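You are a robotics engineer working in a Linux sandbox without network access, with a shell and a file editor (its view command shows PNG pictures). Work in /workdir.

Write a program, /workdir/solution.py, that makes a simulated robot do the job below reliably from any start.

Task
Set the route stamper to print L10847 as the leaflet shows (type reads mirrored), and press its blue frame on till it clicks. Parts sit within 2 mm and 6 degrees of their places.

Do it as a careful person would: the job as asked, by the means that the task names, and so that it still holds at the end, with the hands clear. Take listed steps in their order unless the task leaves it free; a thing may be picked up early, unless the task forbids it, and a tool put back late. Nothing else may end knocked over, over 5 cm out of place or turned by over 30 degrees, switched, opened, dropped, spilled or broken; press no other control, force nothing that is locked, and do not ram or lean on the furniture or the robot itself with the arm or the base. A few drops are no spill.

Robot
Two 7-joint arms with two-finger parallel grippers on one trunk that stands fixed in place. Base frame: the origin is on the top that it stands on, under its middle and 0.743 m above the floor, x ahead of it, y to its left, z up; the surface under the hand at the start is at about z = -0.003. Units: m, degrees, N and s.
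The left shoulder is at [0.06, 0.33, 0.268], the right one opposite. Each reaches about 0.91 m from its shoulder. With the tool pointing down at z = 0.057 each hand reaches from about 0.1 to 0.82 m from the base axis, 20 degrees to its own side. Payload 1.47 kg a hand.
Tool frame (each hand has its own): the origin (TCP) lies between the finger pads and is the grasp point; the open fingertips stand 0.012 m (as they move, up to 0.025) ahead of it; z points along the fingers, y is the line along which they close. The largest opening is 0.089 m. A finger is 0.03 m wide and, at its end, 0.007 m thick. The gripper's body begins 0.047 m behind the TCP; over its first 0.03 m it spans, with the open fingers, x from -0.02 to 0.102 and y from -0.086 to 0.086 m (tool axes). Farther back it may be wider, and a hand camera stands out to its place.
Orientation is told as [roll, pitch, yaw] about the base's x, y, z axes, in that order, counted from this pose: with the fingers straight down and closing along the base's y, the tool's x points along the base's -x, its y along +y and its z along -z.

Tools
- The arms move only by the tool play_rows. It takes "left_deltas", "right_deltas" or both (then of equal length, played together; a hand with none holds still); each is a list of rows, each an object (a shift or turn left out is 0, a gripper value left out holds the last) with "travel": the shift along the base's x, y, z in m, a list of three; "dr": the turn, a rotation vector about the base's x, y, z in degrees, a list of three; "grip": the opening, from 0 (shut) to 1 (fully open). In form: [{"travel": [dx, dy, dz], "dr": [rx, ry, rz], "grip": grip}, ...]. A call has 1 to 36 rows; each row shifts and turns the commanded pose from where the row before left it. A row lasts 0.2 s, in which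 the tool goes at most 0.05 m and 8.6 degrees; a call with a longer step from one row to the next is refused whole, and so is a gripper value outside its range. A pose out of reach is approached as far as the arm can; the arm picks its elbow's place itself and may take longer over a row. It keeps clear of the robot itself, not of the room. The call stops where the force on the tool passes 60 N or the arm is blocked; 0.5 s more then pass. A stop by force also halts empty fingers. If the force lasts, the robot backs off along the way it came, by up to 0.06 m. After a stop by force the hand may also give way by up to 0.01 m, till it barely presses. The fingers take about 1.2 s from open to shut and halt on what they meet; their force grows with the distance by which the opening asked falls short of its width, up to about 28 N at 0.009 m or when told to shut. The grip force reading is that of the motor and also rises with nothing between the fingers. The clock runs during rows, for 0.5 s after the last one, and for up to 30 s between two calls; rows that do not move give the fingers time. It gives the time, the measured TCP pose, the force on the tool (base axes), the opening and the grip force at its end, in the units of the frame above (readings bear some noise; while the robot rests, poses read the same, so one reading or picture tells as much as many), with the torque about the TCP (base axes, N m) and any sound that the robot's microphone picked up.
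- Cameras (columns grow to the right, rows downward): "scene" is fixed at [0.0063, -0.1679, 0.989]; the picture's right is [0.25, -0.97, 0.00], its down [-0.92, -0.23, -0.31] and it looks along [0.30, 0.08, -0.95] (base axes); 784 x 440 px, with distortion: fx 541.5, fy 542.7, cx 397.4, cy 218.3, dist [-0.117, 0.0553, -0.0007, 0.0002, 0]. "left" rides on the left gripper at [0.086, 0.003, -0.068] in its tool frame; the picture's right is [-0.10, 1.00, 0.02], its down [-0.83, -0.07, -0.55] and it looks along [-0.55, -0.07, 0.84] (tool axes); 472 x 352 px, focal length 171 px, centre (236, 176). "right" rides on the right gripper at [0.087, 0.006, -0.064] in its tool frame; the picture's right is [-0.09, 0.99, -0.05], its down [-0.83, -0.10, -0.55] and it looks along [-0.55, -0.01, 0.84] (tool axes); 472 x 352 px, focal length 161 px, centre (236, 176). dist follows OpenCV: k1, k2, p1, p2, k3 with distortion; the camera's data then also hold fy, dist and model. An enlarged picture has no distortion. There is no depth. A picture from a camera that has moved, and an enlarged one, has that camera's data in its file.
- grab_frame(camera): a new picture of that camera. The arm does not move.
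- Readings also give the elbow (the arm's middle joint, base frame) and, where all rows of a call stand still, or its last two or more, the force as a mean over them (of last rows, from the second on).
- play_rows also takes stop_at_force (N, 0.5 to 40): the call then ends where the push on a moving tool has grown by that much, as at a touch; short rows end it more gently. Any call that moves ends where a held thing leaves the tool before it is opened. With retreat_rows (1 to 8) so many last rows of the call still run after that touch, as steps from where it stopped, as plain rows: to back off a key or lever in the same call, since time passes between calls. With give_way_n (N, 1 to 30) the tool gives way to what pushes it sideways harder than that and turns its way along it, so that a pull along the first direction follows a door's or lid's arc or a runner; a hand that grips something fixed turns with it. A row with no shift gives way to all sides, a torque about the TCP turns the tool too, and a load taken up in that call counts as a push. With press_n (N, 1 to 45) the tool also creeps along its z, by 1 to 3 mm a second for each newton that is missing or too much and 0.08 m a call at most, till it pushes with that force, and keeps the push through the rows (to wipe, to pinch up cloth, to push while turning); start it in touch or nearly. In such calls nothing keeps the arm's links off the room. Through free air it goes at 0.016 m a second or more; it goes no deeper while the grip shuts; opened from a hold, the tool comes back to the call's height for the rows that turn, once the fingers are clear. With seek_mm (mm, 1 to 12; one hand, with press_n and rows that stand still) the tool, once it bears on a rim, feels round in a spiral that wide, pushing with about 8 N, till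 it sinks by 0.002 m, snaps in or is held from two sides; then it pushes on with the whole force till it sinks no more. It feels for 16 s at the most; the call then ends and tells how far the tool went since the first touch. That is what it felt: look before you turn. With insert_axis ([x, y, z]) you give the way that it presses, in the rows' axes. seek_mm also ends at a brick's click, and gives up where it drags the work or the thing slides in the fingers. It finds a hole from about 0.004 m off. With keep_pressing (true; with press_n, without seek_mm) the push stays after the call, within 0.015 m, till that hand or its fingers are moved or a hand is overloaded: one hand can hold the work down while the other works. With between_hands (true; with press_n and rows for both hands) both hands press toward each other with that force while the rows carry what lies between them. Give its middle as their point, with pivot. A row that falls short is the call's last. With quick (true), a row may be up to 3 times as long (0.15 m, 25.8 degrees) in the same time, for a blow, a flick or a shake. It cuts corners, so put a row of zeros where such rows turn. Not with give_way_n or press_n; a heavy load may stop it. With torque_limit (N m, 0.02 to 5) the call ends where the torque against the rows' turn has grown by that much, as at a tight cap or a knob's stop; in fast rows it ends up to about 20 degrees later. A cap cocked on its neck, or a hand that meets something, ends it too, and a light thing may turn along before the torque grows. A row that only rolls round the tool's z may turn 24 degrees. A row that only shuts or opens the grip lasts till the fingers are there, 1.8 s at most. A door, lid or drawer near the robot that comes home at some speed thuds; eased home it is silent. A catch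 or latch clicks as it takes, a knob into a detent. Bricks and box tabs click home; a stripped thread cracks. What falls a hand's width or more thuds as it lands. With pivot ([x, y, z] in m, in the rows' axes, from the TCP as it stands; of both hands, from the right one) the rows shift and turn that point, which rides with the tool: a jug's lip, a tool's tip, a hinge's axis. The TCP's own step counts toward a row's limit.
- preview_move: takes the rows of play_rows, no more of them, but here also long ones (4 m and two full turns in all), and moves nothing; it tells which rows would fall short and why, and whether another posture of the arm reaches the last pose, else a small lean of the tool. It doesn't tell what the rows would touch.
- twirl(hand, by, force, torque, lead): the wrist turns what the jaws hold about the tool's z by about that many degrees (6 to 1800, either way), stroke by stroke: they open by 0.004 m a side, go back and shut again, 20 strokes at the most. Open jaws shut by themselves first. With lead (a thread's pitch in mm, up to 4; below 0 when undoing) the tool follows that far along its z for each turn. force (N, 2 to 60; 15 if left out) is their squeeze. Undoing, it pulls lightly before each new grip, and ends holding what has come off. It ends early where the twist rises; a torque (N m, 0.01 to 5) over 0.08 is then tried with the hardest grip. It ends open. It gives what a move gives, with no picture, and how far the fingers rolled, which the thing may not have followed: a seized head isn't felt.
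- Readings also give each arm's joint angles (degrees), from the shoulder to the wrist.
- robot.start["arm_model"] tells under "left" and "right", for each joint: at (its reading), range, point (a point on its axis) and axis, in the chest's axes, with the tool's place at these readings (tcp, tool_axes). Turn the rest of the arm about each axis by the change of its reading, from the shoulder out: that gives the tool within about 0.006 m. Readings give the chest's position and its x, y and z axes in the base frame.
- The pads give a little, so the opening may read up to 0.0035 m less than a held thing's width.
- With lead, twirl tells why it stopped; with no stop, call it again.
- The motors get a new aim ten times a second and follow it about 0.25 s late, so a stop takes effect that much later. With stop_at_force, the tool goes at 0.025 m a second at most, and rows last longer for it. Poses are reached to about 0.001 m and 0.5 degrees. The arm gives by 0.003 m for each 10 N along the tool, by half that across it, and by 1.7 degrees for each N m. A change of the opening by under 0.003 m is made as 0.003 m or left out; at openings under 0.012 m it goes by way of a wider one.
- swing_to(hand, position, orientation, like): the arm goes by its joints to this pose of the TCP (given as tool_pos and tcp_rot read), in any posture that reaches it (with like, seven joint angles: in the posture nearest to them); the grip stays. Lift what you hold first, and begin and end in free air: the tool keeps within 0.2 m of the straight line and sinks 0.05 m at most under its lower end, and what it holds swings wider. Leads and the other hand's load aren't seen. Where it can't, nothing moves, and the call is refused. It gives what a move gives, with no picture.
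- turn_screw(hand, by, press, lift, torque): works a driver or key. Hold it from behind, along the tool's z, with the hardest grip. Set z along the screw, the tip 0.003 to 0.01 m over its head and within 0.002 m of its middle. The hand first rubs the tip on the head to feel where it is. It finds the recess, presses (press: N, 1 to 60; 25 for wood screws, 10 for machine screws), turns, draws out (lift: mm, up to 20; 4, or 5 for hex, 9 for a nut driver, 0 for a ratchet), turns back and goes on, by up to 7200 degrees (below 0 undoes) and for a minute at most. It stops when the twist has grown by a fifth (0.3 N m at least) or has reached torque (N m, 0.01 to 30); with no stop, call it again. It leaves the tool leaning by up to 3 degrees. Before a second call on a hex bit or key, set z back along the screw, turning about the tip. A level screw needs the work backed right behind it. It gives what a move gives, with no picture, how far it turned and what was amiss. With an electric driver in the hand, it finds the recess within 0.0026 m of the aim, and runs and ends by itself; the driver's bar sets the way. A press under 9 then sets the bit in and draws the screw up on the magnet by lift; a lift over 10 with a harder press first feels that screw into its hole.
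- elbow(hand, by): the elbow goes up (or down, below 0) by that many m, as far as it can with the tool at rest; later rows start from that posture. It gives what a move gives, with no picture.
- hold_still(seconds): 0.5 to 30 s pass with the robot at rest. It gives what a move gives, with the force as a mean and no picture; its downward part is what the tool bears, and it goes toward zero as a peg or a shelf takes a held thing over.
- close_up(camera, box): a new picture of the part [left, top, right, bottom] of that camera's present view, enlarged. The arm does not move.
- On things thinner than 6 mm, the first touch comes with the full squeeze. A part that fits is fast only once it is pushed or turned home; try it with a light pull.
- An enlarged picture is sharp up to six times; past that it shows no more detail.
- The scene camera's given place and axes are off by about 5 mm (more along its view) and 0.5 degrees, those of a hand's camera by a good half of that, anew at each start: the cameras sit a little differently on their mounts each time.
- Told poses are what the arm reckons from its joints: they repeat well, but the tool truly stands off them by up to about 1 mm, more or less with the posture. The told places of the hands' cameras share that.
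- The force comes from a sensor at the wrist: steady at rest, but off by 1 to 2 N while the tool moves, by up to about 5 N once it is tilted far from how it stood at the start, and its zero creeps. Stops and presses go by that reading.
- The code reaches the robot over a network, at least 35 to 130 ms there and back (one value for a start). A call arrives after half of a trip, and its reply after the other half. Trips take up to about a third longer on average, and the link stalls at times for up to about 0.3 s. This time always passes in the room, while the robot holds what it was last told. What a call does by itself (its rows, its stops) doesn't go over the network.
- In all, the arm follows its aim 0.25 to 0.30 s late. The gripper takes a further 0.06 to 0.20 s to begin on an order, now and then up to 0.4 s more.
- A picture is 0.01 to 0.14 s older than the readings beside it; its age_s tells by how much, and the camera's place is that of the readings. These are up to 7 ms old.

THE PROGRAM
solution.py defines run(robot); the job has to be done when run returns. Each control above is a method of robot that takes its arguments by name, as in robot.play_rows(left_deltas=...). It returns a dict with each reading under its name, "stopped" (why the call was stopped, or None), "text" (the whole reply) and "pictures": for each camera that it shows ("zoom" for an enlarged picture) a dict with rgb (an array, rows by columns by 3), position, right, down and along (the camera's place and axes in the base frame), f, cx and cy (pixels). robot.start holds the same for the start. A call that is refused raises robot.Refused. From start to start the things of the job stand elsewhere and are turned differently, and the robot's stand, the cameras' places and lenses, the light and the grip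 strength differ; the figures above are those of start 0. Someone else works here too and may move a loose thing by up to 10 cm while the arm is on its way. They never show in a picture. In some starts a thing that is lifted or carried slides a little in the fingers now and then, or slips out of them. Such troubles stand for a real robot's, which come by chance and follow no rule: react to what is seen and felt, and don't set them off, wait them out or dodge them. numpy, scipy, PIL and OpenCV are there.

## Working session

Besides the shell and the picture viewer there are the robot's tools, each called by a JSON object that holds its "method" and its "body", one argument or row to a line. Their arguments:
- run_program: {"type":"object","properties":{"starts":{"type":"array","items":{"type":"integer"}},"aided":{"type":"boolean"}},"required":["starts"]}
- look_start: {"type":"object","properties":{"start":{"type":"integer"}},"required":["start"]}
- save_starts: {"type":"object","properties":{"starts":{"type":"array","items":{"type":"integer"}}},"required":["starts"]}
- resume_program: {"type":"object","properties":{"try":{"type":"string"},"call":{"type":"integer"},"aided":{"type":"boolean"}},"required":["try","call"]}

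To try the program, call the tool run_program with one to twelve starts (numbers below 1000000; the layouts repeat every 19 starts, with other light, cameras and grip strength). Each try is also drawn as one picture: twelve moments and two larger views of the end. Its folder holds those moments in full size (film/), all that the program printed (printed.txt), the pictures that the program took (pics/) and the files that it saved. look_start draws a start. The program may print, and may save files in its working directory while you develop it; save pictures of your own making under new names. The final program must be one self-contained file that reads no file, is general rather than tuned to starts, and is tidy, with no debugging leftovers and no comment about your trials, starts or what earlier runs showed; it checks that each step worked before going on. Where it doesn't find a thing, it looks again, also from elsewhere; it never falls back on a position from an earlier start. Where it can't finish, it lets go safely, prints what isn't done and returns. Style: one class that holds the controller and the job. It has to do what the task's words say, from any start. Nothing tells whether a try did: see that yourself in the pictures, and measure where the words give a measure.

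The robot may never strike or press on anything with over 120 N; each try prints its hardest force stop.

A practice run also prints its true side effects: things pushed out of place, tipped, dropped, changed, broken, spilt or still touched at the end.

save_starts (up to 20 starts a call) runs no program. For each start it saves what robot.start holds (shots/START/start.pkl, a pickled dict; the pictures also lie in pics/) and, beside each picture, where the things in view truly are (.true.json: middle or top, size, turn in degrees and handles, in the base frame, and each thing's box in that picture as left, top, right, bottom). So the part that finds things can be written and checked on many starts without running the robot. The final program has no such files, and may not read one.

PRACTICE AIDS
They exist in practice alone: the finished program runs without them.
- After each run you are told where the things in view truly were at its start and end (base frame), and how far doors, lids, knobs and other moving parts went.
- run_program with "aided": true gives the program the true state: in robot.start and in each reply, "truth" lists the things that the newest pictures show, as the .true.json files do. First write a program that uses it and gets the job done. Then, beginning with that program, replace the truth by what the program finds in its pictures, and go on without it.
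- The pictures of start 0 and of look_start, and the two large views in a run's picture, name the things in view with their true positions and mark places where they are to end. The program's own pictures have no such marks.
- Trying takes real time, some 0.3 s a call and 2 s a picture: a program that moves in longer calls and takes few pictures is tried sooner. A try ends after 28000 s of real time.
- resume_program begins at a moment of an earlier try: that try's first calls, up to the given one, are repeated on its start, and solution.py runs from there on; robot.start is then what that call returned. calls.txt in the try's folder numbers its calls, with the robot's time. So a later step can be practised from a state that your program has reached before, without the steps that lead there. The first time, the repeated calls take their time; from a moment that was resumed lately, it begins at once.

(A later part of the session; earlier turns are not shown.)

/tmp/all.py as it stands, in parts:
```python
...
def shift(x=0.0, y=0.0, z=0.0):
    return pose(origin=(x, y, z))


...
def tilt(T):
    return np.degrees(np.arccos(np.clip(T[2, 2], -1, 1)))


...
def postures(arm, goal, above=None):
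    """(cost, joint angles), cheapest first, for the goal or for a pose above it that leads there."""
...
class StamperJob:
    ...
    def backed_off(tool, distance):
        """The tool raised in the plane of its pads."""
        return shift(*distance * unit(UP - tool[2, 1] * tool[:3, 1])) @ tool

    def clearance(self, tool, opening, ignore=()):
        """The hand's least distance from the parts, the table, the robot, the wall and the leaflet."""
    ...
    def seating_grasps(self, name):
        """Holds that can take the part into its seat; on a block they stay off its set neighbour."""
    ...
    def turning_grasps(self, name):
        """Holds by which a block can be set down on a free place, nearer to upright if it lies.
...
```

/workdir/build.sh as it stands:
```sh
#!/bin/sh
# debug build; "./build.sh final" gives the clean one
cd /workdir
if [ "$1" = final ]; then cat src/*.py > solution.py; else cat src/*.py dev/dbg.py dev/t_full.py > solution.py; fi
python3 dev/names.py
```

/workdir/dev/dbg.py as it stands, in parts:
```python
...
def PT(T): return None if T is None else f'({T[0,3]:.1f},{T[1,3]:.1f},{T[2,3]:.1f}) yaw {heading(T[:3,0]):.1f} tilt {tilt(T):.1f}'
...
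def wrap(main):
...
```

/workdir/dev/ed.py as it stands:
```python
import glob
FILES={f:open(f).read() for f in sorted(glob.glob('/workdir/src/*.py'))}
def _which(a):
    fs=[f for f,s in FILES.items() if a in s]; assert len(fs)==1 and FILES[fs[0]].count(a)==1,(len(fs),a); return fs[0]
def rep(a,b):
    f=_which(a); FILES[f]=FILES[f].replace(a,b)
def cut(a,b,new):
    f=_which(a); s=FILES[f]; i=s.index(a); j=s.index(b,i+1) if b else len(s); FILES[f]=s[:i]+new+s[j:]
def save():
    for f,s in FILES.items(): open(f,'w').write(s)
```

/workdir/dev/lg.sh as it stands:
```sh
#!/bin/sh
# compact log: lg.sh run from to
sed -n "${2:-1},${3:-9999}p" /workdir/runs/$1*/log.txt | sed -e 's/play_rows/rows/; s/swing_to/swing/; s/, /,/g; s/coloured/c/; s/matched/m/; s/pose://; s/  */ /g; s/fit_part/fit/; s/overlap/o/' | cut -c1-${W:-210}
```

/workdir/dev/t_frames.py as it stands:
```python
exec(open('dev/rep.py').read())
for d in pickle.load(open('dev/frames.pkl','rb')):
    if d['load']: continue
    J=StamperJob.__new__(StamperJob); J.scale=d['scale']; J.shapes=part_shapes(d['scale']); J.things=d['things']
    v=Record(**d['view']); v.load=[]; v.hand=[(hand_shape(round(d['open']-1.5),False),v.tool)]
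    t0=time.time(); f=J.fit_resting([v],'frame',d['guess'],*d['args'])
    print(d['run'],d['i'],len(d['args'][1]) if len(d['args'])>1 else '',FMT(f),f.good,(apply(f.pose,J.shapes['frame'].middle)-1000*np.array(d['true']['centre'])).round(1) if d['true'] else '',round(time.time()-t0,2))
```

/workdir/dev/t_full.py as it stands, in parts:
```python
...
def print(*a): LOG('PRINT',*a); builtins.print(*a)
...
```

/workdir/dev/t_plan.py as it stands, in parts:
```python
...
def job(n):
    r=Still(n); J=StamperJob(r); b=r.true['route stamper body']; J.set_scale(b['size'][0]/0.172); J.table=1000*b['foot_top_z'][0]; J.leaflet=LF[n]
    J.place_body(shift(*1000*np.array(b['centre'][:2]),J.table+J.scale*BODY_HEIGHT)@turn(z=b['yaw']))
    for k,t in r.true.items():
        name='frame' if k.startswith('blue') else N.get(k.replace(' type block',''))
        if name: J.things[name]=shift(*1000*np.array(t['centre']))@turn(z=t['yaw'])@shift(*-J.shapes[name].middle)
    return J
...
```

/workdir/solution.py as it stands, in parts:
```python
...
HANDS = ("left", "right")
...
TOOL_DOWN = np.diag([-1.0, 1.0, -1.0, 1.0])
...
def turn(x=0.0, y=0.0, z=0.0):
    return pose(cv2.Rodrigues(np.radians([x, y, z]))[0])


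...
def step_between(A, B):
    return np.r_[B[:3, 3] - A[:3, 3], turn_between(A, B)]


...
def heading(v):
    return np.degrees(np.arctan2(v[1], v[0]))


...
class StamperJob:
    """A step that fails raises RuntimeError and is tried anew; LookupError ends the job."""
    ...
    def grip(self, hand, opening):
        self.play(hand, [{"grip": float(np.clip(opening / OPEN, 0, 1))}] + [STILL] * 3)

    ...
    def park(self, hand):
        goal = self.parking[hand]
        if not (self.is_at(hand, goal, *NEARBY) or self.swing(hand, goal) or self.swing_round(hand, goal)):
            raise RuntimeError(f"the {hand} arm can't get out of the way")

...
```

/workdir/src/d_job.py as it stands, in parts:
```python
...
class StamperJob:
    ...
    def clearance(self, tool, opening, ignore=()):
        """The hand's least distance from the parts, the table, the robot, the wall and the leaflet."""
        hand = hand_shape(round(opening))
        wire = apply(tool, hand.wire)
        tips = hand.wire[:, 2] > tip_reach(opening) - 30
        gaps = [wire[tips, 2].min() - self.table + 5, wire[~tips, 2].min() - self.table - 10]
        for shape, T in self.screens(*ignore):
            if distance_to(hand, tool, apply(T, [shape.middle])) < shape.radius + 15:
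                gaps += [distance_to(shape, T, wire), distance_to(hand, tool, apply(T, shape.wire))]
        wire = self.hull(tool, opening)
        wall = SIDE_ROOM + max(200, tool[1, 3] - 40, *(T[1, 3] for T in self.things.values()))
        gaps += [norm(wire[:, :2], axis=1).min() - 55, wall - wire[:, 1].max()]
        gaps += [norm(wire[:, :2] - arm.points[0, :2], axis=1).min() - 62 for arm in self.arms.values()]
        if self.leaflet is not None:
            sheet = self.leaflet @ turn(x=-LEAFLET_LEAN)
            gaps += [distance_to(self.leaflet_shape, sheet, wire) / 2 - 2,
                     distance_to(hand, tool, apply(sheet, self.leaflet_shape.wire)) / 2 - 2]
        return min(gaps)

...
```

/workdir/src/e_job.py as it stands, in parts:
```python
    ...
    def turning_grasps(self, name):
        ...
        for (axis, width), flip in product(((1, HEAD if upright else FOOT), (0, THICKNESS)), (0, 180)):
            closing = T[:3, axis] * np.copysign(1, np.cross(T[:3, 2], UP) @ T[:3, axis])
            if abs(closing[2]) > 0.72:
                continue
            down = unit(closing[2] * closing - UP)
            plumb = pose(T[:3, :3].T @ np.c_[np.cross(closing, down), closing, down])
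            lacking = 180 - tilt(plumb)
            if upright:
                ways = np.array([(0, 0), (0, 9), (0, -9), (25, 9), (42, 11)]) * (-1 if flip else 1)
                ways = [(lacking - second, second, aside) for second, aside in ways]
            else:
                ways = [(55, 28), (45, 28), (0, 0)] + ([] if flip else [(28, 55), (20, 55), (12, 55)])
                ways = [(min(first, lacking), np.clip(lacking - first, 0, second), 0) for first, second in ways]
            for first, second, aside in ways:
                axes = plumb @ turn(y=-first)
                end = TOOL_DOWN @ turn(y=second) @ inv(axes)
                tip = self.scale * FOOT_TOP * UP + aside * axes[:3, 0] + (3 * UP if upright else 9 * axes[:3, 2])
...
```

```bash
cd /workdir && cat > /tmp/t.py <<'E'
__name__='x'; exec(open('dev/t_plan.py').read())
def why(J,name,gs,hands):
  T=J.things[name]
  for g in gs:
    for hand in hands:
        tool=T@g.hold; o=g.width+11
        gap=min(J.clearance(J.backed_off(tool,b),o,[name]) for b in (0,12)); above=shift(z=60)@J.backed_off(tool,55)
        ps=postures(J.arms[hand],tool,above); p0=postures(J.arms[hand],tool)
        print(hand,PT(tool),f'w{g.width:.0f} c{g.cost:.1f} gap {gap:.0f} above {J.clearance(above,o):.0f}',len(p0),[(round(float(c),1),np.degrees(j).round().astype(int).tolist()) for c,j in ps[:1]])
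J=job(6); why(J,'L',[g for g in J.turning_grasps('L') if tilt(g.hold)<175],['right'])
J=job(2); why(J,'frame',[g for g in J.seating_grasps('frame') if g.seated[0,0]>0 and tilt(g.hold)<175 and abs(g.hold[0,3])<11],['right'])
E
python3 /tmp/t.py; python3 -c "
import cv2,numpy as np
a=cv2.imread('shots/6/pics/000_scene.png')[150:400,200:560]; b=cv2.imread('shots/4/pics/000_scene.png')[100:350,100:460]
cv2.imwrite('/tmp/m.png',(255*(cv2.resize(np.hstack([a,b]),None,fx=2,fy=2,interpolation=cv2.INTER_CUBIC)/255.)**.6).astype(np.uint8))"
```

```text
right (108.2,233.8,47.2) yaw 94.0 tilt 155.0 w23 c9.3 gap -39 above -39 5 [(0.1, [85, 10, 0, 126, 11, 20, -19])]
right (108.6,227.8,46.8) yaw 94.0 tilt 138.0 w23 c10.0 gap -8 above -8 6 [(1.4, [135, 13, -45, 128, 93, 9, -90])]
right (107.8,238.2,47.2) yaw -86.0 tilt 155.0 w23 c9.3 gap -57 above -57 5 [(7.8, [108, 56, -45, 54, 27, 105, 158])]
right (107.4,244.2,46.8) yaw -86.0 tilt 138.0 w23 c10.0 gap -51 above -51 0 []
right (105.8,235.8,47.3) yaw 4.0 tilt 155.0 w18 c10.3 gap -22 above -22 7 [(0.4, [94, 22, 0, 101, -29, 60, 106])]
right (99.8,235.4,46.8) yaw 4.0 tilt 138.0 w18 c11.0 gap -22 above -22 7 [(0.5, [101, 26, 0, 100, -46, 68, 120])]
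right (110.2,236.2,47.3) yaw -176.0 tilt 155.0 w18 c10.3 gap -6 above -6 7 [(0.4, [76, 28, 0, 91, 25, 71, -119])]
right (116.2,236.6,46.8) yaw -176.0 tilt 138.0 w18 c11.0 gap 6 above 6 7 [(0.5, [70, 36, 0, 84, 38, 83, -127])]
right (202.0,-387.2,33.8) yaw 79.0 tilt 166.0 w50 c1.6 gap 18 above 18 0 []
right (204.0,-376.8,33.8) yaw -101.0 tilt 166.0 w50 c2.1 gap 15 above 15 0 []
right (201.2,-391.5,34.4) yaw 79.0 tilt 154.0 w50 c2.9 gap 22 above 22 1 []
right (204.8,-372.5,34.4) yaw -101.0 tilt 154.0 w50 c3.4 gap 15 above 15 0 []
```

View /tmp/m.png

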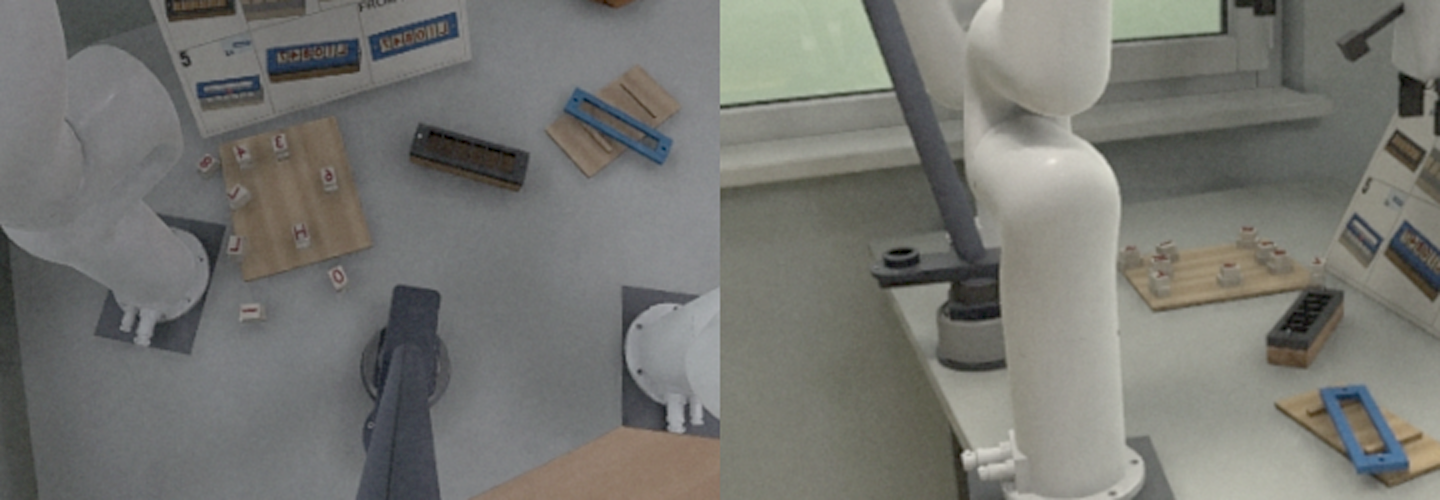

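```bash
cd /workdir && cat > /tmp/e.py <<'E'
exec(open('/workdir/dev/ed.py').read())
rep('.min() - 62 for arm','.min() - 56 for arm')
rep('(25, 9), (42, 11)]','(25, 9), (42, 11), (55, 11)]')
save()
E
python3 /tmp/e.py && ./build.sh && python3 dev/t_plan.py 6 2
```

```text
6 L:l*13.2 lean55 | 1:r5.5 | 0:l5.3 | 8:r8.1 | 4:r5.1 | 7:r5.3 | f:r0.4 x0 j3=0 j4=160 3 s
2 L:l0.6 | 1:l3.3 | 0:l3.1 | 8:l4.5 | 4:l2.1 | 7:l0.9 | f:l8.9 lean26 x-10 j3=0 j4=86 4 s
```

{"method": "run_program", "body": {
  "starts": [6,7,2],
  "aided": true
}}

```text
start 6: the program ran to its end; ended at 169 s after 206 calls; force stops 0; side effects: none; picture: runs/021_start6/film.png
truly, at the start (base frame, m): route stamper body middle [0.285, -0.046, 0.018], turned 82.0 degrees; figure four type block middle [0.236, 0.263, 0.02], turned -59.0 degrees; figure zero type block middle [0.091, 0.099, 0.012], turned 127.0 degrees; figure seven type block middle [0.176, 0.254, 0.02], turned 54.0 degrees; figure one type block middle [0.031, 0.198, 0.012], turned 14.0 degrees; letter l type block middle [0.108, 0.236, 0.02], turned -86.0 degrees; figure eight type block middle [0.216, 0.31, 0.012], turned 63.0 degrees; blue locking frame middle [0.371, -0.258, 0.014], turned 66.0 degrees; route stamper leaflet middle [0.445, 0.195, 0.13], turned -62.0 degrees; figure six type block middle [0.221, 0.138, 0.02], turned -68.0 degrees; figure three type block middle [0.259, 0.215, 0.02], turned -65.0 degrees; type board middle [0.198, 0.186, 0.002], turned -65.0 degrees; letter h type block middle [0.138, 0.157, 0.02], turned -65.0 degrees; frame rest middle [0.389, -0.257, 0.006], turned -46.0 degrees
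truly, at the end (base frame, m): figure four type block middle [0.236, 0.263, 0.02], turned -59.0 degrees; figure zero type block middle [0.091, 0.099, 0.012], turned 127.0 degrees; figure seven type block middle [0.176, 0.254, 0.02], turned 54.0 degrees; figure one type block middle [0.031, 0.198, 0.012], turned 14.0 degrees; letter l type block middle [0.108, 0.236, 0.02], turned -86.0 degrees; figure eight type block middle [0.216, 0.31, 0.012], turned 63.0 degrees; blue locking frame middle [0.371, -0.258, 0.014], turned 66.0 degrees; route stamper leaflet middle [0.445, 0.195, 0.13], turned -62.0 degrees; letter h type block middle [0.138, 0.157, 0.02], turned -65.0 degrees; figure three type block middle [0.259, 0.215, 0.02], turned -65.0 degrees; figure six type block middle [0.221, 0.138, 0.02], turned -68.0 degrees; type board middle [0.198, 0.186, 0.002], turned -65.0 degrees
Setback with block L: the arm does not get there.
Setback with block L: the fingers met something.
Setback with block L: the arm does not get there.
Setback with block L: the arm does not get there.
Setback with block L: the fingers met something.
Setback with block L: the arm does not get there.
Setback with block L: the arm does not get there.
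Setback with block L: the arm does not get there.
Setback with block L: the fingers met something.
Setback with block L: the arm does not get there.
Stopped: block L could not be set. Not set: block L, block 1, block 0, block 8, block 4, block 7, the frame.

start 7: the program ran to its end; ended at 332 s after 307 calls; force stops 0; side effects: none; picture: runs/021_start7/film.png
truly, at the start (base frame, m): route stamper body middle [0.249, -0.206, 0.021], turned 171.0 degrees; figure four type block middle [0.297, 0.145, 0.021], turned 95.0 degrees; figure zero type block middle [0.375, 0.088, 0.021], turned 175.0 degrees; figure seven type block middle [0.272, -0.046, 0.018], turned -24.0 degrees; figure one type block middle [0.398, 0.122, 0.021], turned 152.0 degrees; letter l type block middle [0.447, 0.073, 0.021], turned -10.0 degrees; figure eight type block middle [0.27, 0.019, 0.021], turned -64.0 degrees; blue locking frame middle [0.21, -0.401, 0.018], turned 83.0 degrees; route stamper leaflet middle [0.516, -0.252, 0.131], turned -105.0 degrees; figure six type block middle [0.342, -0.007, 0.021], turned -104.0 degrees; figure three type block middle [0.426, 0.035, 0.021], turned -101.0 degrees; letter h type block middle [0.279, 0.063, 0.021], turned -101.0 degrees; type board middle [0.352, 0.049, 0.002], turned -101.0 degrees; frame rest middle [0.195, -0.423, 0.006], turned -96.0 degrees
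truly, at the end (base frame, m): route stamper body middle [0.249, -0.203, 0.021], turned 171.0 degrees; figure four type block middle [0.215, -0.198, 0.039], turned -9.0 degrees; figure zero type block middle [0.261, -0.205, 0.039], turned -9.0 degrees; figure seven type block middle [0.192, -0.195, 0.039], turned -9.0 degrees; figure one type block middle [0.284, -0.209, 0.039], turned 171.0 degrees; letter l type block middle [0.306, -0.212, 0.039], turned -9.0 degrees; figure eight type block middle [0.238, -0.202, 0.039], turned -9.0 degrees; blue locking frame middle [0.249, -0.203, 0.042], turned 171.0 degrees; figure six type block middle [0.342, -0.007, 0.021], turned -104.0 degrees; route stamper leaflet middle [0.516, -0.252, 0.131], turned -105.0 degrees; frame rest middle [0.195, -0.423, 0.006], turned -96.0 degrees; letter h type block middle [0.279, 0.063, 0.021], turned -101.0 degrees; type board middle [0.352, 0.049, 0.002], turned -101.0 degrees; figure three type block middle [0.426, 0.035, 0.021], turned -101.0 degrees
Setback with block 1: it slipped out of the fingers.
The stamper is set to print L10847 and its frame has clicked on.

start 2: the program ran to its end; ended at 308 s after 271 calls; force stops 0; side effects: none; picture: runs/021_start2/film.png
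truly, at the start (base frame, m): route stamper body middle [0.229, -0.151, 0.014], turned -92.0 degrees; figure four type block middle [0.241, 0.161, 0.015], turned 180.0 degrees; figure zero type block middle [0.183, 0.102, 0.015], turned -40.0 degrees; figure seven type block middle [0.338, 0.168, 0.015], turned -1.0 degrees; figure one type block middle [0.262, 0.18, 0.015], turned -8.0 degrees; letter l type block middle [0.318, -0.001, 0.015], turned 117.0 degrees; figure eight type block middle [0.365, 0.014, 0.015], turned -51.0 degrees; blue locking frame middle [0.203, -0.382, 0.012], turned -101.0 degrees; route stamper leaflet middle [0.498, -0.146, 0.125], turned -96.0 degrees; figure three type block middle [0.355, 0.081, 0.015], turned -99.0 degrees; type board middle [0.286, 0.092, -0.004], turned -99.0 degrees; figure six type block middle [0.277, 0.033, 0.015], turned -102.0 degrees; letter h type block middle [0.218, 0.102, 0.015], turned -99.0 degrees; frame rest middle [0.203, -0.382, 0.0], turned -101.0 degrees; small orange t-shirt middle [0.428, -0.563, 0.019], its own corners (two of the hem, then the upper outer ends) [[0.514, -0.549, -0.006], [0.45, -0.508, -0.006], [0.379, -0.486, -0.007], [0.49, -0.641, -0.007]], the middle of its top edge [0.335, -0.56, -0.002], 21% lying open
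truly, at the end (base frame, m): route stamper body middle [0.231, -0.148, 0.014], turned -92.0 degrees; figure four type block middle [0.232, -0.115, 0.03], turned -92.0 degrees; figure zero type block middle [0.23, -0.159, 0.03], turned -92.0 degrees; figure seven type block middle [0.233, -0.093, 0.03], turned -92.0 degrees; figure one type block middle [0.229, -0.181, 0.03], turned 88.0 degrees; letter l type block middle [0.229, -0.202, 0.03], turned -92.0 degrees; figure eight type block middle [0.231, -0.137, 0.03], turned -92.0 degrees; blue locking frame middle [0.231, -0.148, 0.034], turned 88.0 degrees; figure six type block middle [0.277, 0.033, 0.015], turned -102.0 degrees; route stamper leaflet middle [0.498, -0.146, 0.125], turned -96.0 degrees; frame rest middle [0.203, -0.382, 0.0], turned -101.0 degrees; letter h type block middle [0.218, 0.102, 0.015], turned -99.0 degrees; type board middle [0.286, 0.092, -0.004], turned -99.0 degrees; figure three type block middle [0.355, 0.081, 0.015], turned -99.0 degrees
Setback with the frame: the fingers met something.
The stamper is set to print L10847 and its frame has clicked on.
```

```bash
cd /workdir && sed -i "s/'s\/play_rows\/rows\/;/'s\/ hand out of reach, approached as far as the arm can\/\/; s\/the force on the tool changed.*\/FORCE\/; s\/play_rows\/rows\/;/" dev/lg.sh; W=220 dev/lg.sh 021_start6 | grep -v "^fit\|^ fit\|read_block\|forget" | sed -n 10,62p | uniq -c | cut -c5-; r=021_start2; n=$(grep -n "^plan frame" runs/$r/log.txt | head -1 | cut -d: -f1); W=200 dev/lg.sh $r $n | grep -v "^fit\|^ fit" | uniq -c | cut -c5-
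```

```text
  1  [25] rows left 21.4 [0.2883,0.0271,0.1277] [0.0,-3.8,11.8] [53,-9,1,146,-5,42,-110] F [0.1,-0.1,0.0] w 0.0888 
  1 study_body left -> True
  1  [30] rows left 24.6 [0.2883,0.0271,0.1341] [0.0,-3.8,11.8] [53,-10,1,145,-5,44,-110] F [0.0,0.0,-0.3] w 0.0888 
  1  [31] swing left 26.4 [0.3151,0.1444,0.2706] [0.0,7.8,31.5] [6,-31,20,136,17,79,-129] F [0.1,0.2,0.1] w 0.0888 
  1 plan L -> {hold:(13.7,-0.0,38.3) yaw -180.0 tilt 125.0 width:23.02 cost:14.71 hand:left name:L}
  1  [48] rows left 31.2 [0.3151,0.1442,0.2704] [0.1,7.8,31.5] [6,-31,20,136,17,79,-129] F [0.0,0.1,0.2] w 0.0341 
  1 PRINT Setback with block L: the arm does not get there.
  1 plan L -> {hold:(0.0,8.2,40.9) yaw -90.0 tilt 138.0 width:17.56 cost:15.20 hand:left name:L}
  1  [49] rows left 33.1 [0.3151,0.1442,0.2703] [0.1,7.8,31.5] [6,-31,20,136,17,79,-129] F [0.0,0.1,0.2] w 0.0279 
  2 REFUSED swing it found no way there; nothing moved
  1  [52] swing left 35.2 [0.1155,0.2363,0.1495] [0.3,42.4,4.5] [40,-41,-20,167,8,89,-150] F [0.0,0.8,0.8] w 0.0279 
  1  [53] rows left 36.9 [0.1159,0.2366,0.0926] [0.4,42.3,4.6] [42,-30,-23,171,8,75,-155] F [-0.1,0.7,0.9] w 0.0279 
  1 plan L -> {hold:(0.0,8.2,40.9) yaw -90.0 tilt 138.0 width:17.56 cost:13.85 hand:left name:L}
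  1 is_seated L -> False
  1  [57] rows left 38.9 [0.1159,0.2366,0.0926] [0.4,42.3,4.6] [42,-30,-23,171,8,75,-155] F [0.1,0.7,0.8] w 0.0279 
  1  [58] rows left 40.2 [0.1157,0.2366,0.0926] [-0.2,41.8,3.7] [42,-31,-23,172,8,74,-156] F [-0.1,0.6,0.9] w 0.0279 
  1  [59] rows left 42.9 [0.1155,0.2371,0.0589] [-0.2,41.8,3.7] [44,-21,-25,173,10,65,-160] F [-0.1,0.6,0.8] w 0.0279 ["left: row 10 (row 10: the arm would meet the robot's body; short by 0.004 m and 0.0 degrees)"]
  1 PRINT Setback with block L: the fingers met something.
  1  [60] rows left 44.1 [0.1157,0.2372,0.093] [-0.3,41.7,3.7] [41,-31,-23,172,8,75,-156] F [-0.4,0.3,0.5] w 0.0279 
  1  [61] rows left 45.4 [0.1154,0.2373,0.1501] [-0.2,41.6,3.8] [40,-42,-20,167,8,89,-150] F [0.0,0.6,0.6] w 0.0279 
  1  [62] swing left 48.2 [0.1533,0.1545,0.2527] [0.1,-17.2,116.6] [-9,-68,45,143,29,108,-49] F [0.1,0.4,-0.2] w 0.0279 
  1 plan L -> {hold:(13.7,0.0,38.3) yaw -180.0 tilt 125.0 width:23.02 cost:17.63 hand:left name:L}
  1 PRINT Setback with block L: the arm does not get there.
  1 plan L -> {hold:(0.0,8.2,40.9) yaw -90.0 tilt 138.0 width:17.56 cost:17.94 hand:right name:L}
  1  [70] rows right 52.2 [0.2901,-0.5599,0.3297] [-0.1,0.0,-139.9] [-42,-30,-2,128,-1,82,-84] F [0.0,0.4,-0.4] w 0.0279 
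  1  [71] swing left 54.3 [0.3303,0.3803,0.3298] [0.0,0.3,90.2] [-10,-40,0,135,0,86,-100] F [0.2,-0.1,-0.2] w 0.0279 
  9 REFUSED swing it found no way there; nothing moved
  1  [81] rows right 56.5 [0.2897,-0.5595,0.376] [-0.1,0.1,-139.8] [-42,-29,-2,120,-1,89,-84] F [0.2,0.2,0.0] w 0.0279 
  1  [82] swing right 59.1 [0.1148,0.2358,0.3797] [0.8,42.4,4.9] [44,40,47,55,14,102,-97] F [0.1,0.6,0.4] w 0.0279 
  1  [83] rows right 60.2 [0.1169,0.2357,0.3415] [0.9,42.5,4.7] [40,38,47,65,15,96,-101] F [0.0,0.7,0.8] w 0.0279 ['right: row 2 (row 2: the arm would meet the other arm; short by 0.011 m and 0.0 degrees)']
  1  [84] swing right 63.0 [0.3298,-0.1659,0.3198] [0.1,0.0,-148.7] [5,-34,20,131,11,82,-12] F [0.1,0.3,0.2] w 0.0279 
  9 REFUSED swing it found no way there; nothing moved
  1  [94] rows right 65.3 [0.3302,-0.1652,0.3756] [0.0,-0.1,-148.6] [4,-32,18,120,10,91,-11] F [-0.1,0.4,0.2] w 0.0279 
  1  [95] swing right 67.9 [0.1168,0.2364,0.3802] [0.8,42.1,5.0] [44,40,48,54,13,103,-97] F [-0.7,0.8,-0.7] w 0.0279 
  1  [96] rows right 69.0 [0.1166,0.2355,0.3414] [0.8,42.1,4.9] [41,38,46,64,15,96,-102] F [-0.1,0.6,0.1] w 0.0279 ['right: row 2 (row 2: the arm would meet the other arm; short by 0.011 m and 0.0 degrees)']
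  1  [97] rows right 69.8 [0.1167,0.2356,0.3412] [0.8,42.1,4.9] [41,38,46,64,15,96,-102] F [-0.1,0.9,-0.1] w 0.0279 ['right: row 1 (row 1: the arm would meet the other arm; short by 0.023 m and 0.0 degrees)']
  1 plan frame -> {hold:(-9.7,0.0,26.7) yaw -0.0 tilt 154.0 width:50.37 cost:10.37 hand:left name:frame}
  1  [209] swing right 215.0 [0.2899,-0.5606,0.3302] [0.0,0.1,-140.0] [-42,-30,-2,128,-1,82,-84] F [-0.7,-0.5,0.1] w 0.0888 
  1 REFUSED swing it found no way there; nothing moved
  1  [211] swing left 217.8 [0.2027,-0.3722,0.1451] [0.1,25.9,78.6] [60,40,21,86,-2,33,-26] F [0.5,2.1,-0.5] w 0.0319 
  1  [212] rows left 218.8 [0.2031,-0.3722,0.1242] [0.0,25.9,78.6] [60,42,20,87,-3,30,-26] F [0.3,1.9,-0.5] w 0.0323 ['left: row 2 (row 2: the arm would meet the other arm; short by 0.017 m and 0.0 degree
  1  [213] rows left 219.8 [0.2029,-0.3726,0.1456] [0.0,25.9,78.6] [60,40,21,86,-3,33,-26] F [0.3,1.9,-0.5] w 0.0323 
  1  [214] swing left 222.1 [0.3301,0.1658,0.3201] [0.1,0.0,148.3] [5,-34,19,131,11,82,-12] F [0.4,-0.1,-0.1] w 0.0323 
  1 REFUSED swing it found no way there; nothing moved
  1  [216] swing left 225.3 [0.2036,-0.372,0.1461] [0.1,26.0,78.7] [60,40,21,86,-3,33,-26] F [0.2,1.8,-0.5] w 0.0319 
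  1  [217] rows left 228.1 [0.2037,-0.373,0.0889] [0.1,26.0,78.7] [55,47,27,87,-14,27,-20] F [0.2,1.9,-0.5] w 0.0319 
  1 plan frame -> {hold:(-9.7,0.0,26.7) yaw -0.0 tilt 154.0 width:50.37 cost:8.86 hand:left name:frame}
  1 is_seated frame -> False
  1  [220] rows left 233.1 [0.2036,-0.3729,0.0888] [0.1,26.0,78.7] [55,47,27,87,-14,27,-20] F [0.2,2.1,-0.5] w 0.0611 
  1  [221] rows left 234.3 [0.2046,-0.3731,0.0848] [0.1,26.0,78.7] [55,47,27,87,-14,27,-20] F [0.0,1.8,-0.5] w 0.0611 
  1  [222] rows left 236.8 [0.2043,-0.3729,0.0532] [0.1,26.0,78.7] [56,51,26,87,-15,24,-20] F [0.0,1.9,-0.6] w 0.0611 ["left: row 9 (row 9: the arm would meet the robot's body; short by 0.003 m and 0.0 de
  1 forget frame -> None
  1 PRINT Setback with the frame: the fingers met something.
  1  [223] rows left 238.0 [0.204,-0.3722,0.0843] [0.1,26.0,78.7] [55,47,27,87,-14,26,-20] F [0.0,2.1,-0.7] w 0.0611 
  1  [224] rows left 239.3 [0.204,-0.3726,0.1422] [0.1,26.0,78.7] [54,42,29,86,-12,33,-20] F [0.2,1.9,-0.6] w 0.0611 
  1  [225] swing left 241.8 [0.3295,0.2503,0.3299] [0.0,0.0,89.9] [-15,-43,21,133,14,87,-90] F [0.1,0.2,-0.3] w 0.0611 
  1  [226] swing right 243.5 [0.1973,-0.3983,0.2624] [-0.1,7.8,-90.4] [-36,-66,0,156,6,95,-126] F [0.5,-1.0,0.3] w 0.0888 
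  1 spot_frame right -> (202.1,-382.0,7.0) yaw -101.4 tilt 0.0
  1 plan frame -> {hold:(31.7,-0.0,26.7) yaw 180.0 tilt 154.0 width:50.37 cost:10.61 hand:right name:frame}
  1  [231] rows right 249.3 [0.1974,-0.3986,0.2627] [0.1,8.2,-90.4] [-36,-66,-1,156,6,95,-126] F [0.4,-1.0,0.5] w 0.0609 
  1  [232] swing right 250.6 [0.1956,-0.4132,0.142] [-0.2,26.0,-101.3] [-54,-48,-3,170,16,78,-141] F [0.3,-0.8,0.4] w 0.0609 
  1  [233] rows right 252.2 [0.1956,-0.4132,0.077] [0.1,26.1,-101.1] [-52,-36,-5,176,18,61,-145] F [0.4,-0.7,0.4] w 0.0609 
  1 plan frame -> {hold:(31.7,-0.0,26.7) yaw 180.0 tilt 154.0 width:50.37 cost:9.12 hand:right name:frame}
  1 is_seated frame -> False
  1  [236] rows right 256.7 [0.1956,-0.4133,0.0771] [0.1,26.1,-101.1] [-52,-37,-5,176,18,61,-145] F [0.5,-0.8,0.3] w 0.0609 
  1  [237] rows right 257.9 [0.1961,-0.4124,0.0852] [0.1,26.0,-101.1] [-53,-38,-4,175,18,63,-145] F [0.4,-0.9,0.2] w 0.0609 
  1  [238] rows right 261.6 [0.1959,-0.4126,0.0335] [0.0,26.0,-101.2] [-48,-23,-6,177,24,46,-151] F [0.1,-1.1,0.4] w 0.0609 
  1  [240] rows right 263.8 [0.1959,-0.4126,0.0337] [0.1,26.0,-101.2] [-48,-24,-6,177,24,47,-151] F [0.3,-0.9,0.6] w 0.0504 
  1  [241] rows right 265.3 [0.1965,-0.4128,0.0869] [0.1,26.0,-101.1] [-53,-39,-4,175,18,64,-145] F [0.4,-0.5,-0.1] w 0.0504 
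  1 glide right -> False
  1  [242] rows right 266.5 [0.1958,-0.4125,0.1443] [0.2,26.1,-101.1] [-53,-48,-4,169,15,78,-140] F [0.5,-1.0,0.2] w 0.0504 
  3 REFUSED swing it found no way there; nothing moved
  1  [246] rows right 268.1 [0.196,-0.4127,0.2137] [0.1,26.1,-101.1] [-54,-53,-4,160,15,92,-137] F [0.5,-0.7,-0.3] w 0.0504 
  1  [247] swing right 274.4 [0.1602,-0.1164,0.2141] [0.0,25.9,87.7] [19,-36,46,141,11,88,144] F [0.4,-0.7,0.0] w 0.0504 
  1  [249] rows right 278.1 [0.1601,-0.1171,0.0862] [-0.1,25.9,87.6] [12,-21,61,153,10,63,153] F [0.5,-0.9,0.0] w 0.0504 
  1  [251] rows right 280.5 [0.2995,-0.1233,0.0864] [0.0,25.9,87.7] [-9,2,59,141,-19,61,156] F [0.4,-0.8,0.0] w 0.0504 
  1 glide right -> True
  1  load [-17.23,0.16,-37.54] [0.02,-0.23,-0.37]
  1 view_seat -> True
  1  [254] rows right 282.3 [0.2296,-0.1195,0.0749] [0.2,26.0,87.9] [-2,-8,62,149,-6,58,155] F [0.6,-0.9,0.1] w 0.0504 
  1  [255] rows right 285.2 [0.2299,-0.1183,0.0561] [0.2,26.0,87.9] [-4,-1,64,149,-14,56,162] F [0.4,-0.7,0.3] w 0.0504 stopped in row 11 (right hand): FORCE
  1  [257] rows right 288.2 [0.2299,-0.1184,0.0561] [0.2,26.0,87.9] [-4,-1,64,149,-14,56,162] F [0.2,-0.8,0.4] w 0.0584 
  1  [258] rows right 289.2 [0.2299,-0.1182,0.0856] [0.2,25.9,87.9] [-1,-11,62,148,-3,60,152] F [0.4,-0.9,0.4] w 0.0584 
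  1  SEAT frame [-0.68,0.08,1.75] [-0.0,-0.0,-0.03]
  1 is_seated frame -> True
  1  [260] rows right 291.3 [0.23,-0.1181,0.0855] [0.2,26.0,87.9] [-1,-11,62,148,-4,60,153] F [0.8,-0.9,0.4] w 0.0323 
  1  [261] rows right 293.1 [0.2277,-0.1499,0.0765] [-0.1,0.2,87.5] [19,-34,35,171,29,41,120] F [0.5,-0.9,0.3] w 0.0323 
  1  [262] rows right 295.6 [0.2281,-0.1507,0.0636] [0.0,0.2,87.5] [19,-30,36,172,29,37,120] F [0.7,-1.2,1.0] w 0.0323 stopped in row 9 (right hand): FORCE
  1 TRUTH moved route stamper body [ 229. -151. 14.] [ 230. -148. 14.]
  1  [263] rows right 296.6 [0.2288,-0.1493,0.0636] [0.0,0.1,87.5] [18,-30,36,172,29,37,120] F [0.0,-2.4,5.4] w 0.0323 
  1  [264] rows right 297.7 [0.2289,-0.1484,0.0633] [-0.1,0.0,87.5] [18,-30,37,171,29,37,120] F [-0.5,-3.3,12.8] w 0.0328 
  1  [265] rows right 298.7 [0.2292,-0.1484,0.0632] [-0.1,-0.1,87.5] [18,-30,36,172,30,37,119] F [-1.3,-2.0,17.1] w 0.0332 
  1  [266] rows right 300.5 [0.2287,-0.149,0.0623] [-0.2,-0.3,87.6] [19,-30,36,172,30,36,119] F [-1.5,-1.0,20.6] w 0.0367 
  1  [267] rows right 302.1 [0.2292,-0.1488,0.0632] [0.0,-0.2,87.6] [19,-30,36,172,30,37,119] F [-2.8,-2.4,28.7] w 0.03 
  1  [268] rows right 303.1 [0.2288,-0.149,0.0623] [0.0,-0.2,87.7] [19,-30,36,172,30,36,119] F [-3.6,-0.3,32.4] w 0.0304 ['heard: snap']
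  1  [269] rows right 304.6 [0.2282,-0.1494,0.0624] [0.1,0.0,87.7] [19,-30,36,172,30,37,119] F [0.3,-0.8,0.0] w 0.0323 stopped in row 3 (right hand): the held thing left the tool; the commanded 
  1  [270] rows right 305.6 [0.2276,-0.15,0.0846] [0.0,-0.1,87.7] [19,-36,34,171,29,44,119] F [0.6,-0.7,0.0] w 0.0323 
  1 try_part frame -> True
  1 PRINT The stamper is set to print L10847 and its frame has clicked on.
  1  [271] rows right 307.6 [0.2279,-0.1492,0.1766] [0.1,-0.2,87.7] [18,-50,27,161,22,67,120] F [0.7,-1.0,0.1] w 0.0323 
  1 scale 166.59806504106166 table -7.71477272179343
```

```bash
cd /workdir && cat > dev/t_probe.py <<'E'
import re
def ask(J,hand,tool,opening):
    s=step_between(J.aims[hand],tool)
    o=J.robot.preview_move(**{hand+'_deltas':[{'travel':(s[:3]/1000).tolist(),'dr':s[3:].tolist(),'grip':opening/89}]})
    t=o['text']; k=re.sub(r'[-0-9.]+','#',t)[5:]
    if k not in SEEN: SEEN[k]=t; 
    return ('.' if 'no clear' in t or 'no posture' in t else 'p' if 'posture' in t and 'lean' not in t else 'l') if 'short' in t else 'Y'
SEEN={}
def main(robot):
    J=StamperJob(robot); J.table=-3
    for h in HANDS: J.park(h); J.grip(h,30)
    for name,T in (('L',shift(108,236,6)@turn(z=-86)),('1',shift(31,198,-2)@turn(z=14))):
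      for hand in HANDS:
        for yaw in (0,90,180,270):
            rows=[]
            for roll in (-20,0,20):
                rows.append(''.join(ask(J,hand,T@turn(z=yaw)@shift(z=17+11*abs(np.sin(np.radians(lean))))@TOOL_DOWN@turn(x=roll)@turn(y=lean)@shift(z=-24),30) for lean in (-20,0,25,42,55,68)))
            builtins.print(name,hand,'yaw',round(heading((T@turn(z=yaw))[:3,0])),*rows)
    for t in SEEN.values(): builtins.print(t[:330])
    builtins.print(robot.preview_move(left_deltas=[{'travel':[0,0,0.01]}]).keys())
import builtins
run=wrap(main)
E
cat src/*.py dev/dbg.py dev/t_probe.py > solution.py
```

```text
(no output)
```

{"method": "run_program", "body": {
  "starts": [6],
  "aided": true
}}

```text
start 6: the program ran to its end; ended at 43 s after 295 calls; force stops 0; side effects: none; picture: runs/022_start6/film.png
truly, at the start (base frame, m): route stamper body middle [0.285, -0.046, 0.018], turned 82.0 degrees; figure four type block middle [0.236, 0.263, 0.02], turned -59.0 degrees; figure zero type block middle [0.091, 0.099, 0.012], turned 127.0 degrees; figure seven type block middle [0.176, 0.254, 0.02], turned 54.0 degrees; figure one type block middle [0.031, 0.198, 0.012], turned 14.0 degrees; letter l type block middle [0.108, 0.236, 0.02], turned -86.0 degrees; figure eight type block middle [0.216, 0.31, 0.012], turned 63.0 degrees; blue locking frame middle [0.371, -0.258, 0.014], turned 66.0 degrees; route stamper leaflet middle [0.445, 0.195, 0.13], turned -62.0 degrees; figure six type block middle [0.221, 0.138, 0.02], turned -68.0 degrees; figure three type block middle [0.259, 0.215, 0.02], turned -65.0 degrees; type board middle [0.198, 0.186, 0.002], turned -65.0 degrees; letter h type block middle [0.138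, 0.157, 0.02], turned -65.0 degrees; frame rest middle [0.389, -0.257, 0.006], turned -46.0 degrees
truly, at the end (base frame, m): route stamper body middle [0.285, -0.046, 0.018], turned 82.0 degrees; figure four type block middle [0.236, 0.263, 0.02], turned -59.0 degrees; figure zero type block middle [0.091, 0.099, 0.012], turned 127.0 degrees; figure seven type block middle [0.176, 0.254, 0.02], turned 54.0 degrees; figure one type block middle [0.031, 0.198, 0.012], turned 14.0 degrees; letter l type block middle [0.108, 0.236, 0.02], turned -86.0 degrees; figure eight type block middle [0.216, 0.31, 0.012], turned 63.0 degrees; blue locking frame middle [0.371, -0.258, 0.014], turned 66.0 degrees; route stamper leaflet middle [0.445, 0.195, 0.13], turned -62.0 degrees; figure three type block middle [0.259, 0.215, 0.02], turned -65.0 degrees; type board middle [0.198, 0.186, 0.002], turned -65.0 degrees; figure six type block middle [0.221, 0.138, 0.02], turned -68.0 degrees; letter h type block middle [0.138, 0.157, 0.02], turned -65.0 degrees
ort by 0.169 m and 20.0 degrees; no clear posture reaches the last pose from here)
left hand would fall short: row 1 (row 1: joint 2, 4 at its end (1 is at the shoulder); short by 0.216 m and 52.0 degrees; no clear posture reaches the last pose from here; it does with the tool turned by [11.0, -3.0, 9.0] degrees about the base axes)
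left hand would fall short: row 1 (row 1: joint 2, 4 at its end (1 is at the shoulder); short by 0.246 m and 62.0 degrees; no clear posture reaches the last pose from here)
right hand would fall short: row 1 (row 1: the arm would meet the other arm; short by 0.176 m and 12.0 degrees; no clear posture reaches the last pose from here)
right hand would fall short: row 1 (row 1: the arm would meet the robot's body; short by 0.024 m and 2.0 degrees; no clear posture reaches the last pose from here; it does with the tool turned by [8.0, 10.0, 8.0] degrees about the base axes)
right hand would fall short: row 1 (row 1: joint 1, 2 at its end (1 is at the shoulder); short by 0.045 m and 4.0 degrees; no clear posture reaches the last pose from here; it does with the tool turned by [-4.0, 11.0, 9.0] degrees about the base axes)
right hand would fall short: row 1 (row 1: the arm would meet the robot's body; short by 0.482 m and 54.0 degrees; another posture of the arm reaches the last pose)
right hand would fall short: row 1 (row 1: joint 2, 4 at its end (1 is at the shoulder); short by 0.373 m and 33.0 degrees; another posture of the arm reaches the last pose)
right hand would fall short: row 1 (row 1: the arm would meet the other arm; short by 0.074 m and 6.0 degrees; no clear posture reaches the last pose from here; it does with the tool turned by [16.0, 21.0, -14.0] degrees about the base axes)
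right hand would fall short: row 1 (row 1: the arm would meet the robot's body; short by 0.038 m and 6.0 degrees; no clear posture reaches the last pose from here)
right hand would fall short: row 1 (row 1: joint 2, 4 at its end (1 is at the shoulder); short by 0.537 m and 52.0 degrees; no clear posture reaches the last pose from here)
left hand would fall short: row 1 (row 1: joint 2 at its end (1 is at the shoulder); short by 0.305 m and 76.0 degrees; another posture of the arm reaches the last pose)
right hand would fall short: row 1 (row 1: joint 1 at its end (1 is at the shoulder); short by 0.103 m and 8.0 degrees; another posture of the arm reaches the last pose)
dict_keys(['stopped', 'text', 'every row is in reach', 'truth', 'pictures'])
```

```bash
cd /workdir && head -16 runs/022_start6/printed.txt; grep -c . runs/022_start6/printed.txt; grep -v "fall short" runs/022_start6/printed.txt | sed -n 17,20p; python3 -c "
import cv2,numpy as np
a=cv2.imread('shots/8/pics/000_scene.png')[240:440,440:784]; b=cv2.imread('shots/3/pics/000_scene.png')[240:440,100:444]
cv2.imwrite('/tmp/m.png',(255*(cv2.resize(np.hstack([a,b]),None,fx=1.5,fy=1.5,interpolation=cv2.INTER_CUBIC)/255.)**.6).astype(np.uint8))"
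```

```text
L left yaw -86 ...YYY ...YYY ..YYYY
L left yaw 4 .pYYYY ...YYY ....YY
L left yaw 94 YY.... Y..... p.....
L left yaw -176 ...... ...... YY....
L right yaw -86 .....p ...Ypp ..YYYp
L right yaw 4 .YYYYY ...YYY ....YY
L right yaw 94 YY.... Y..... p.....
L right yaw -176 ...... ...... YY....
1 left yaw 14 ppppp. p..... ......
1 left yaw 104 Yp.... Yp.... pp....
1 left yaw -166 ...ppp ..pppp Yppppp
1 left yaw -76 .pY... ..pYYY ..pYYY
1 right yaw 14 pYYYY. p..... ......
1 right yaw 104 Y..... Y..... pp....
1 right yaw -166 ...ppp ..pppp YY.ppp
1 right yaw -76 .Yp... ..Ypp. ..Yppp
35
every row is in reach
dict_keys(['stopped', 'text', 'every row is in reach', 'truth', 'pictures'])
```

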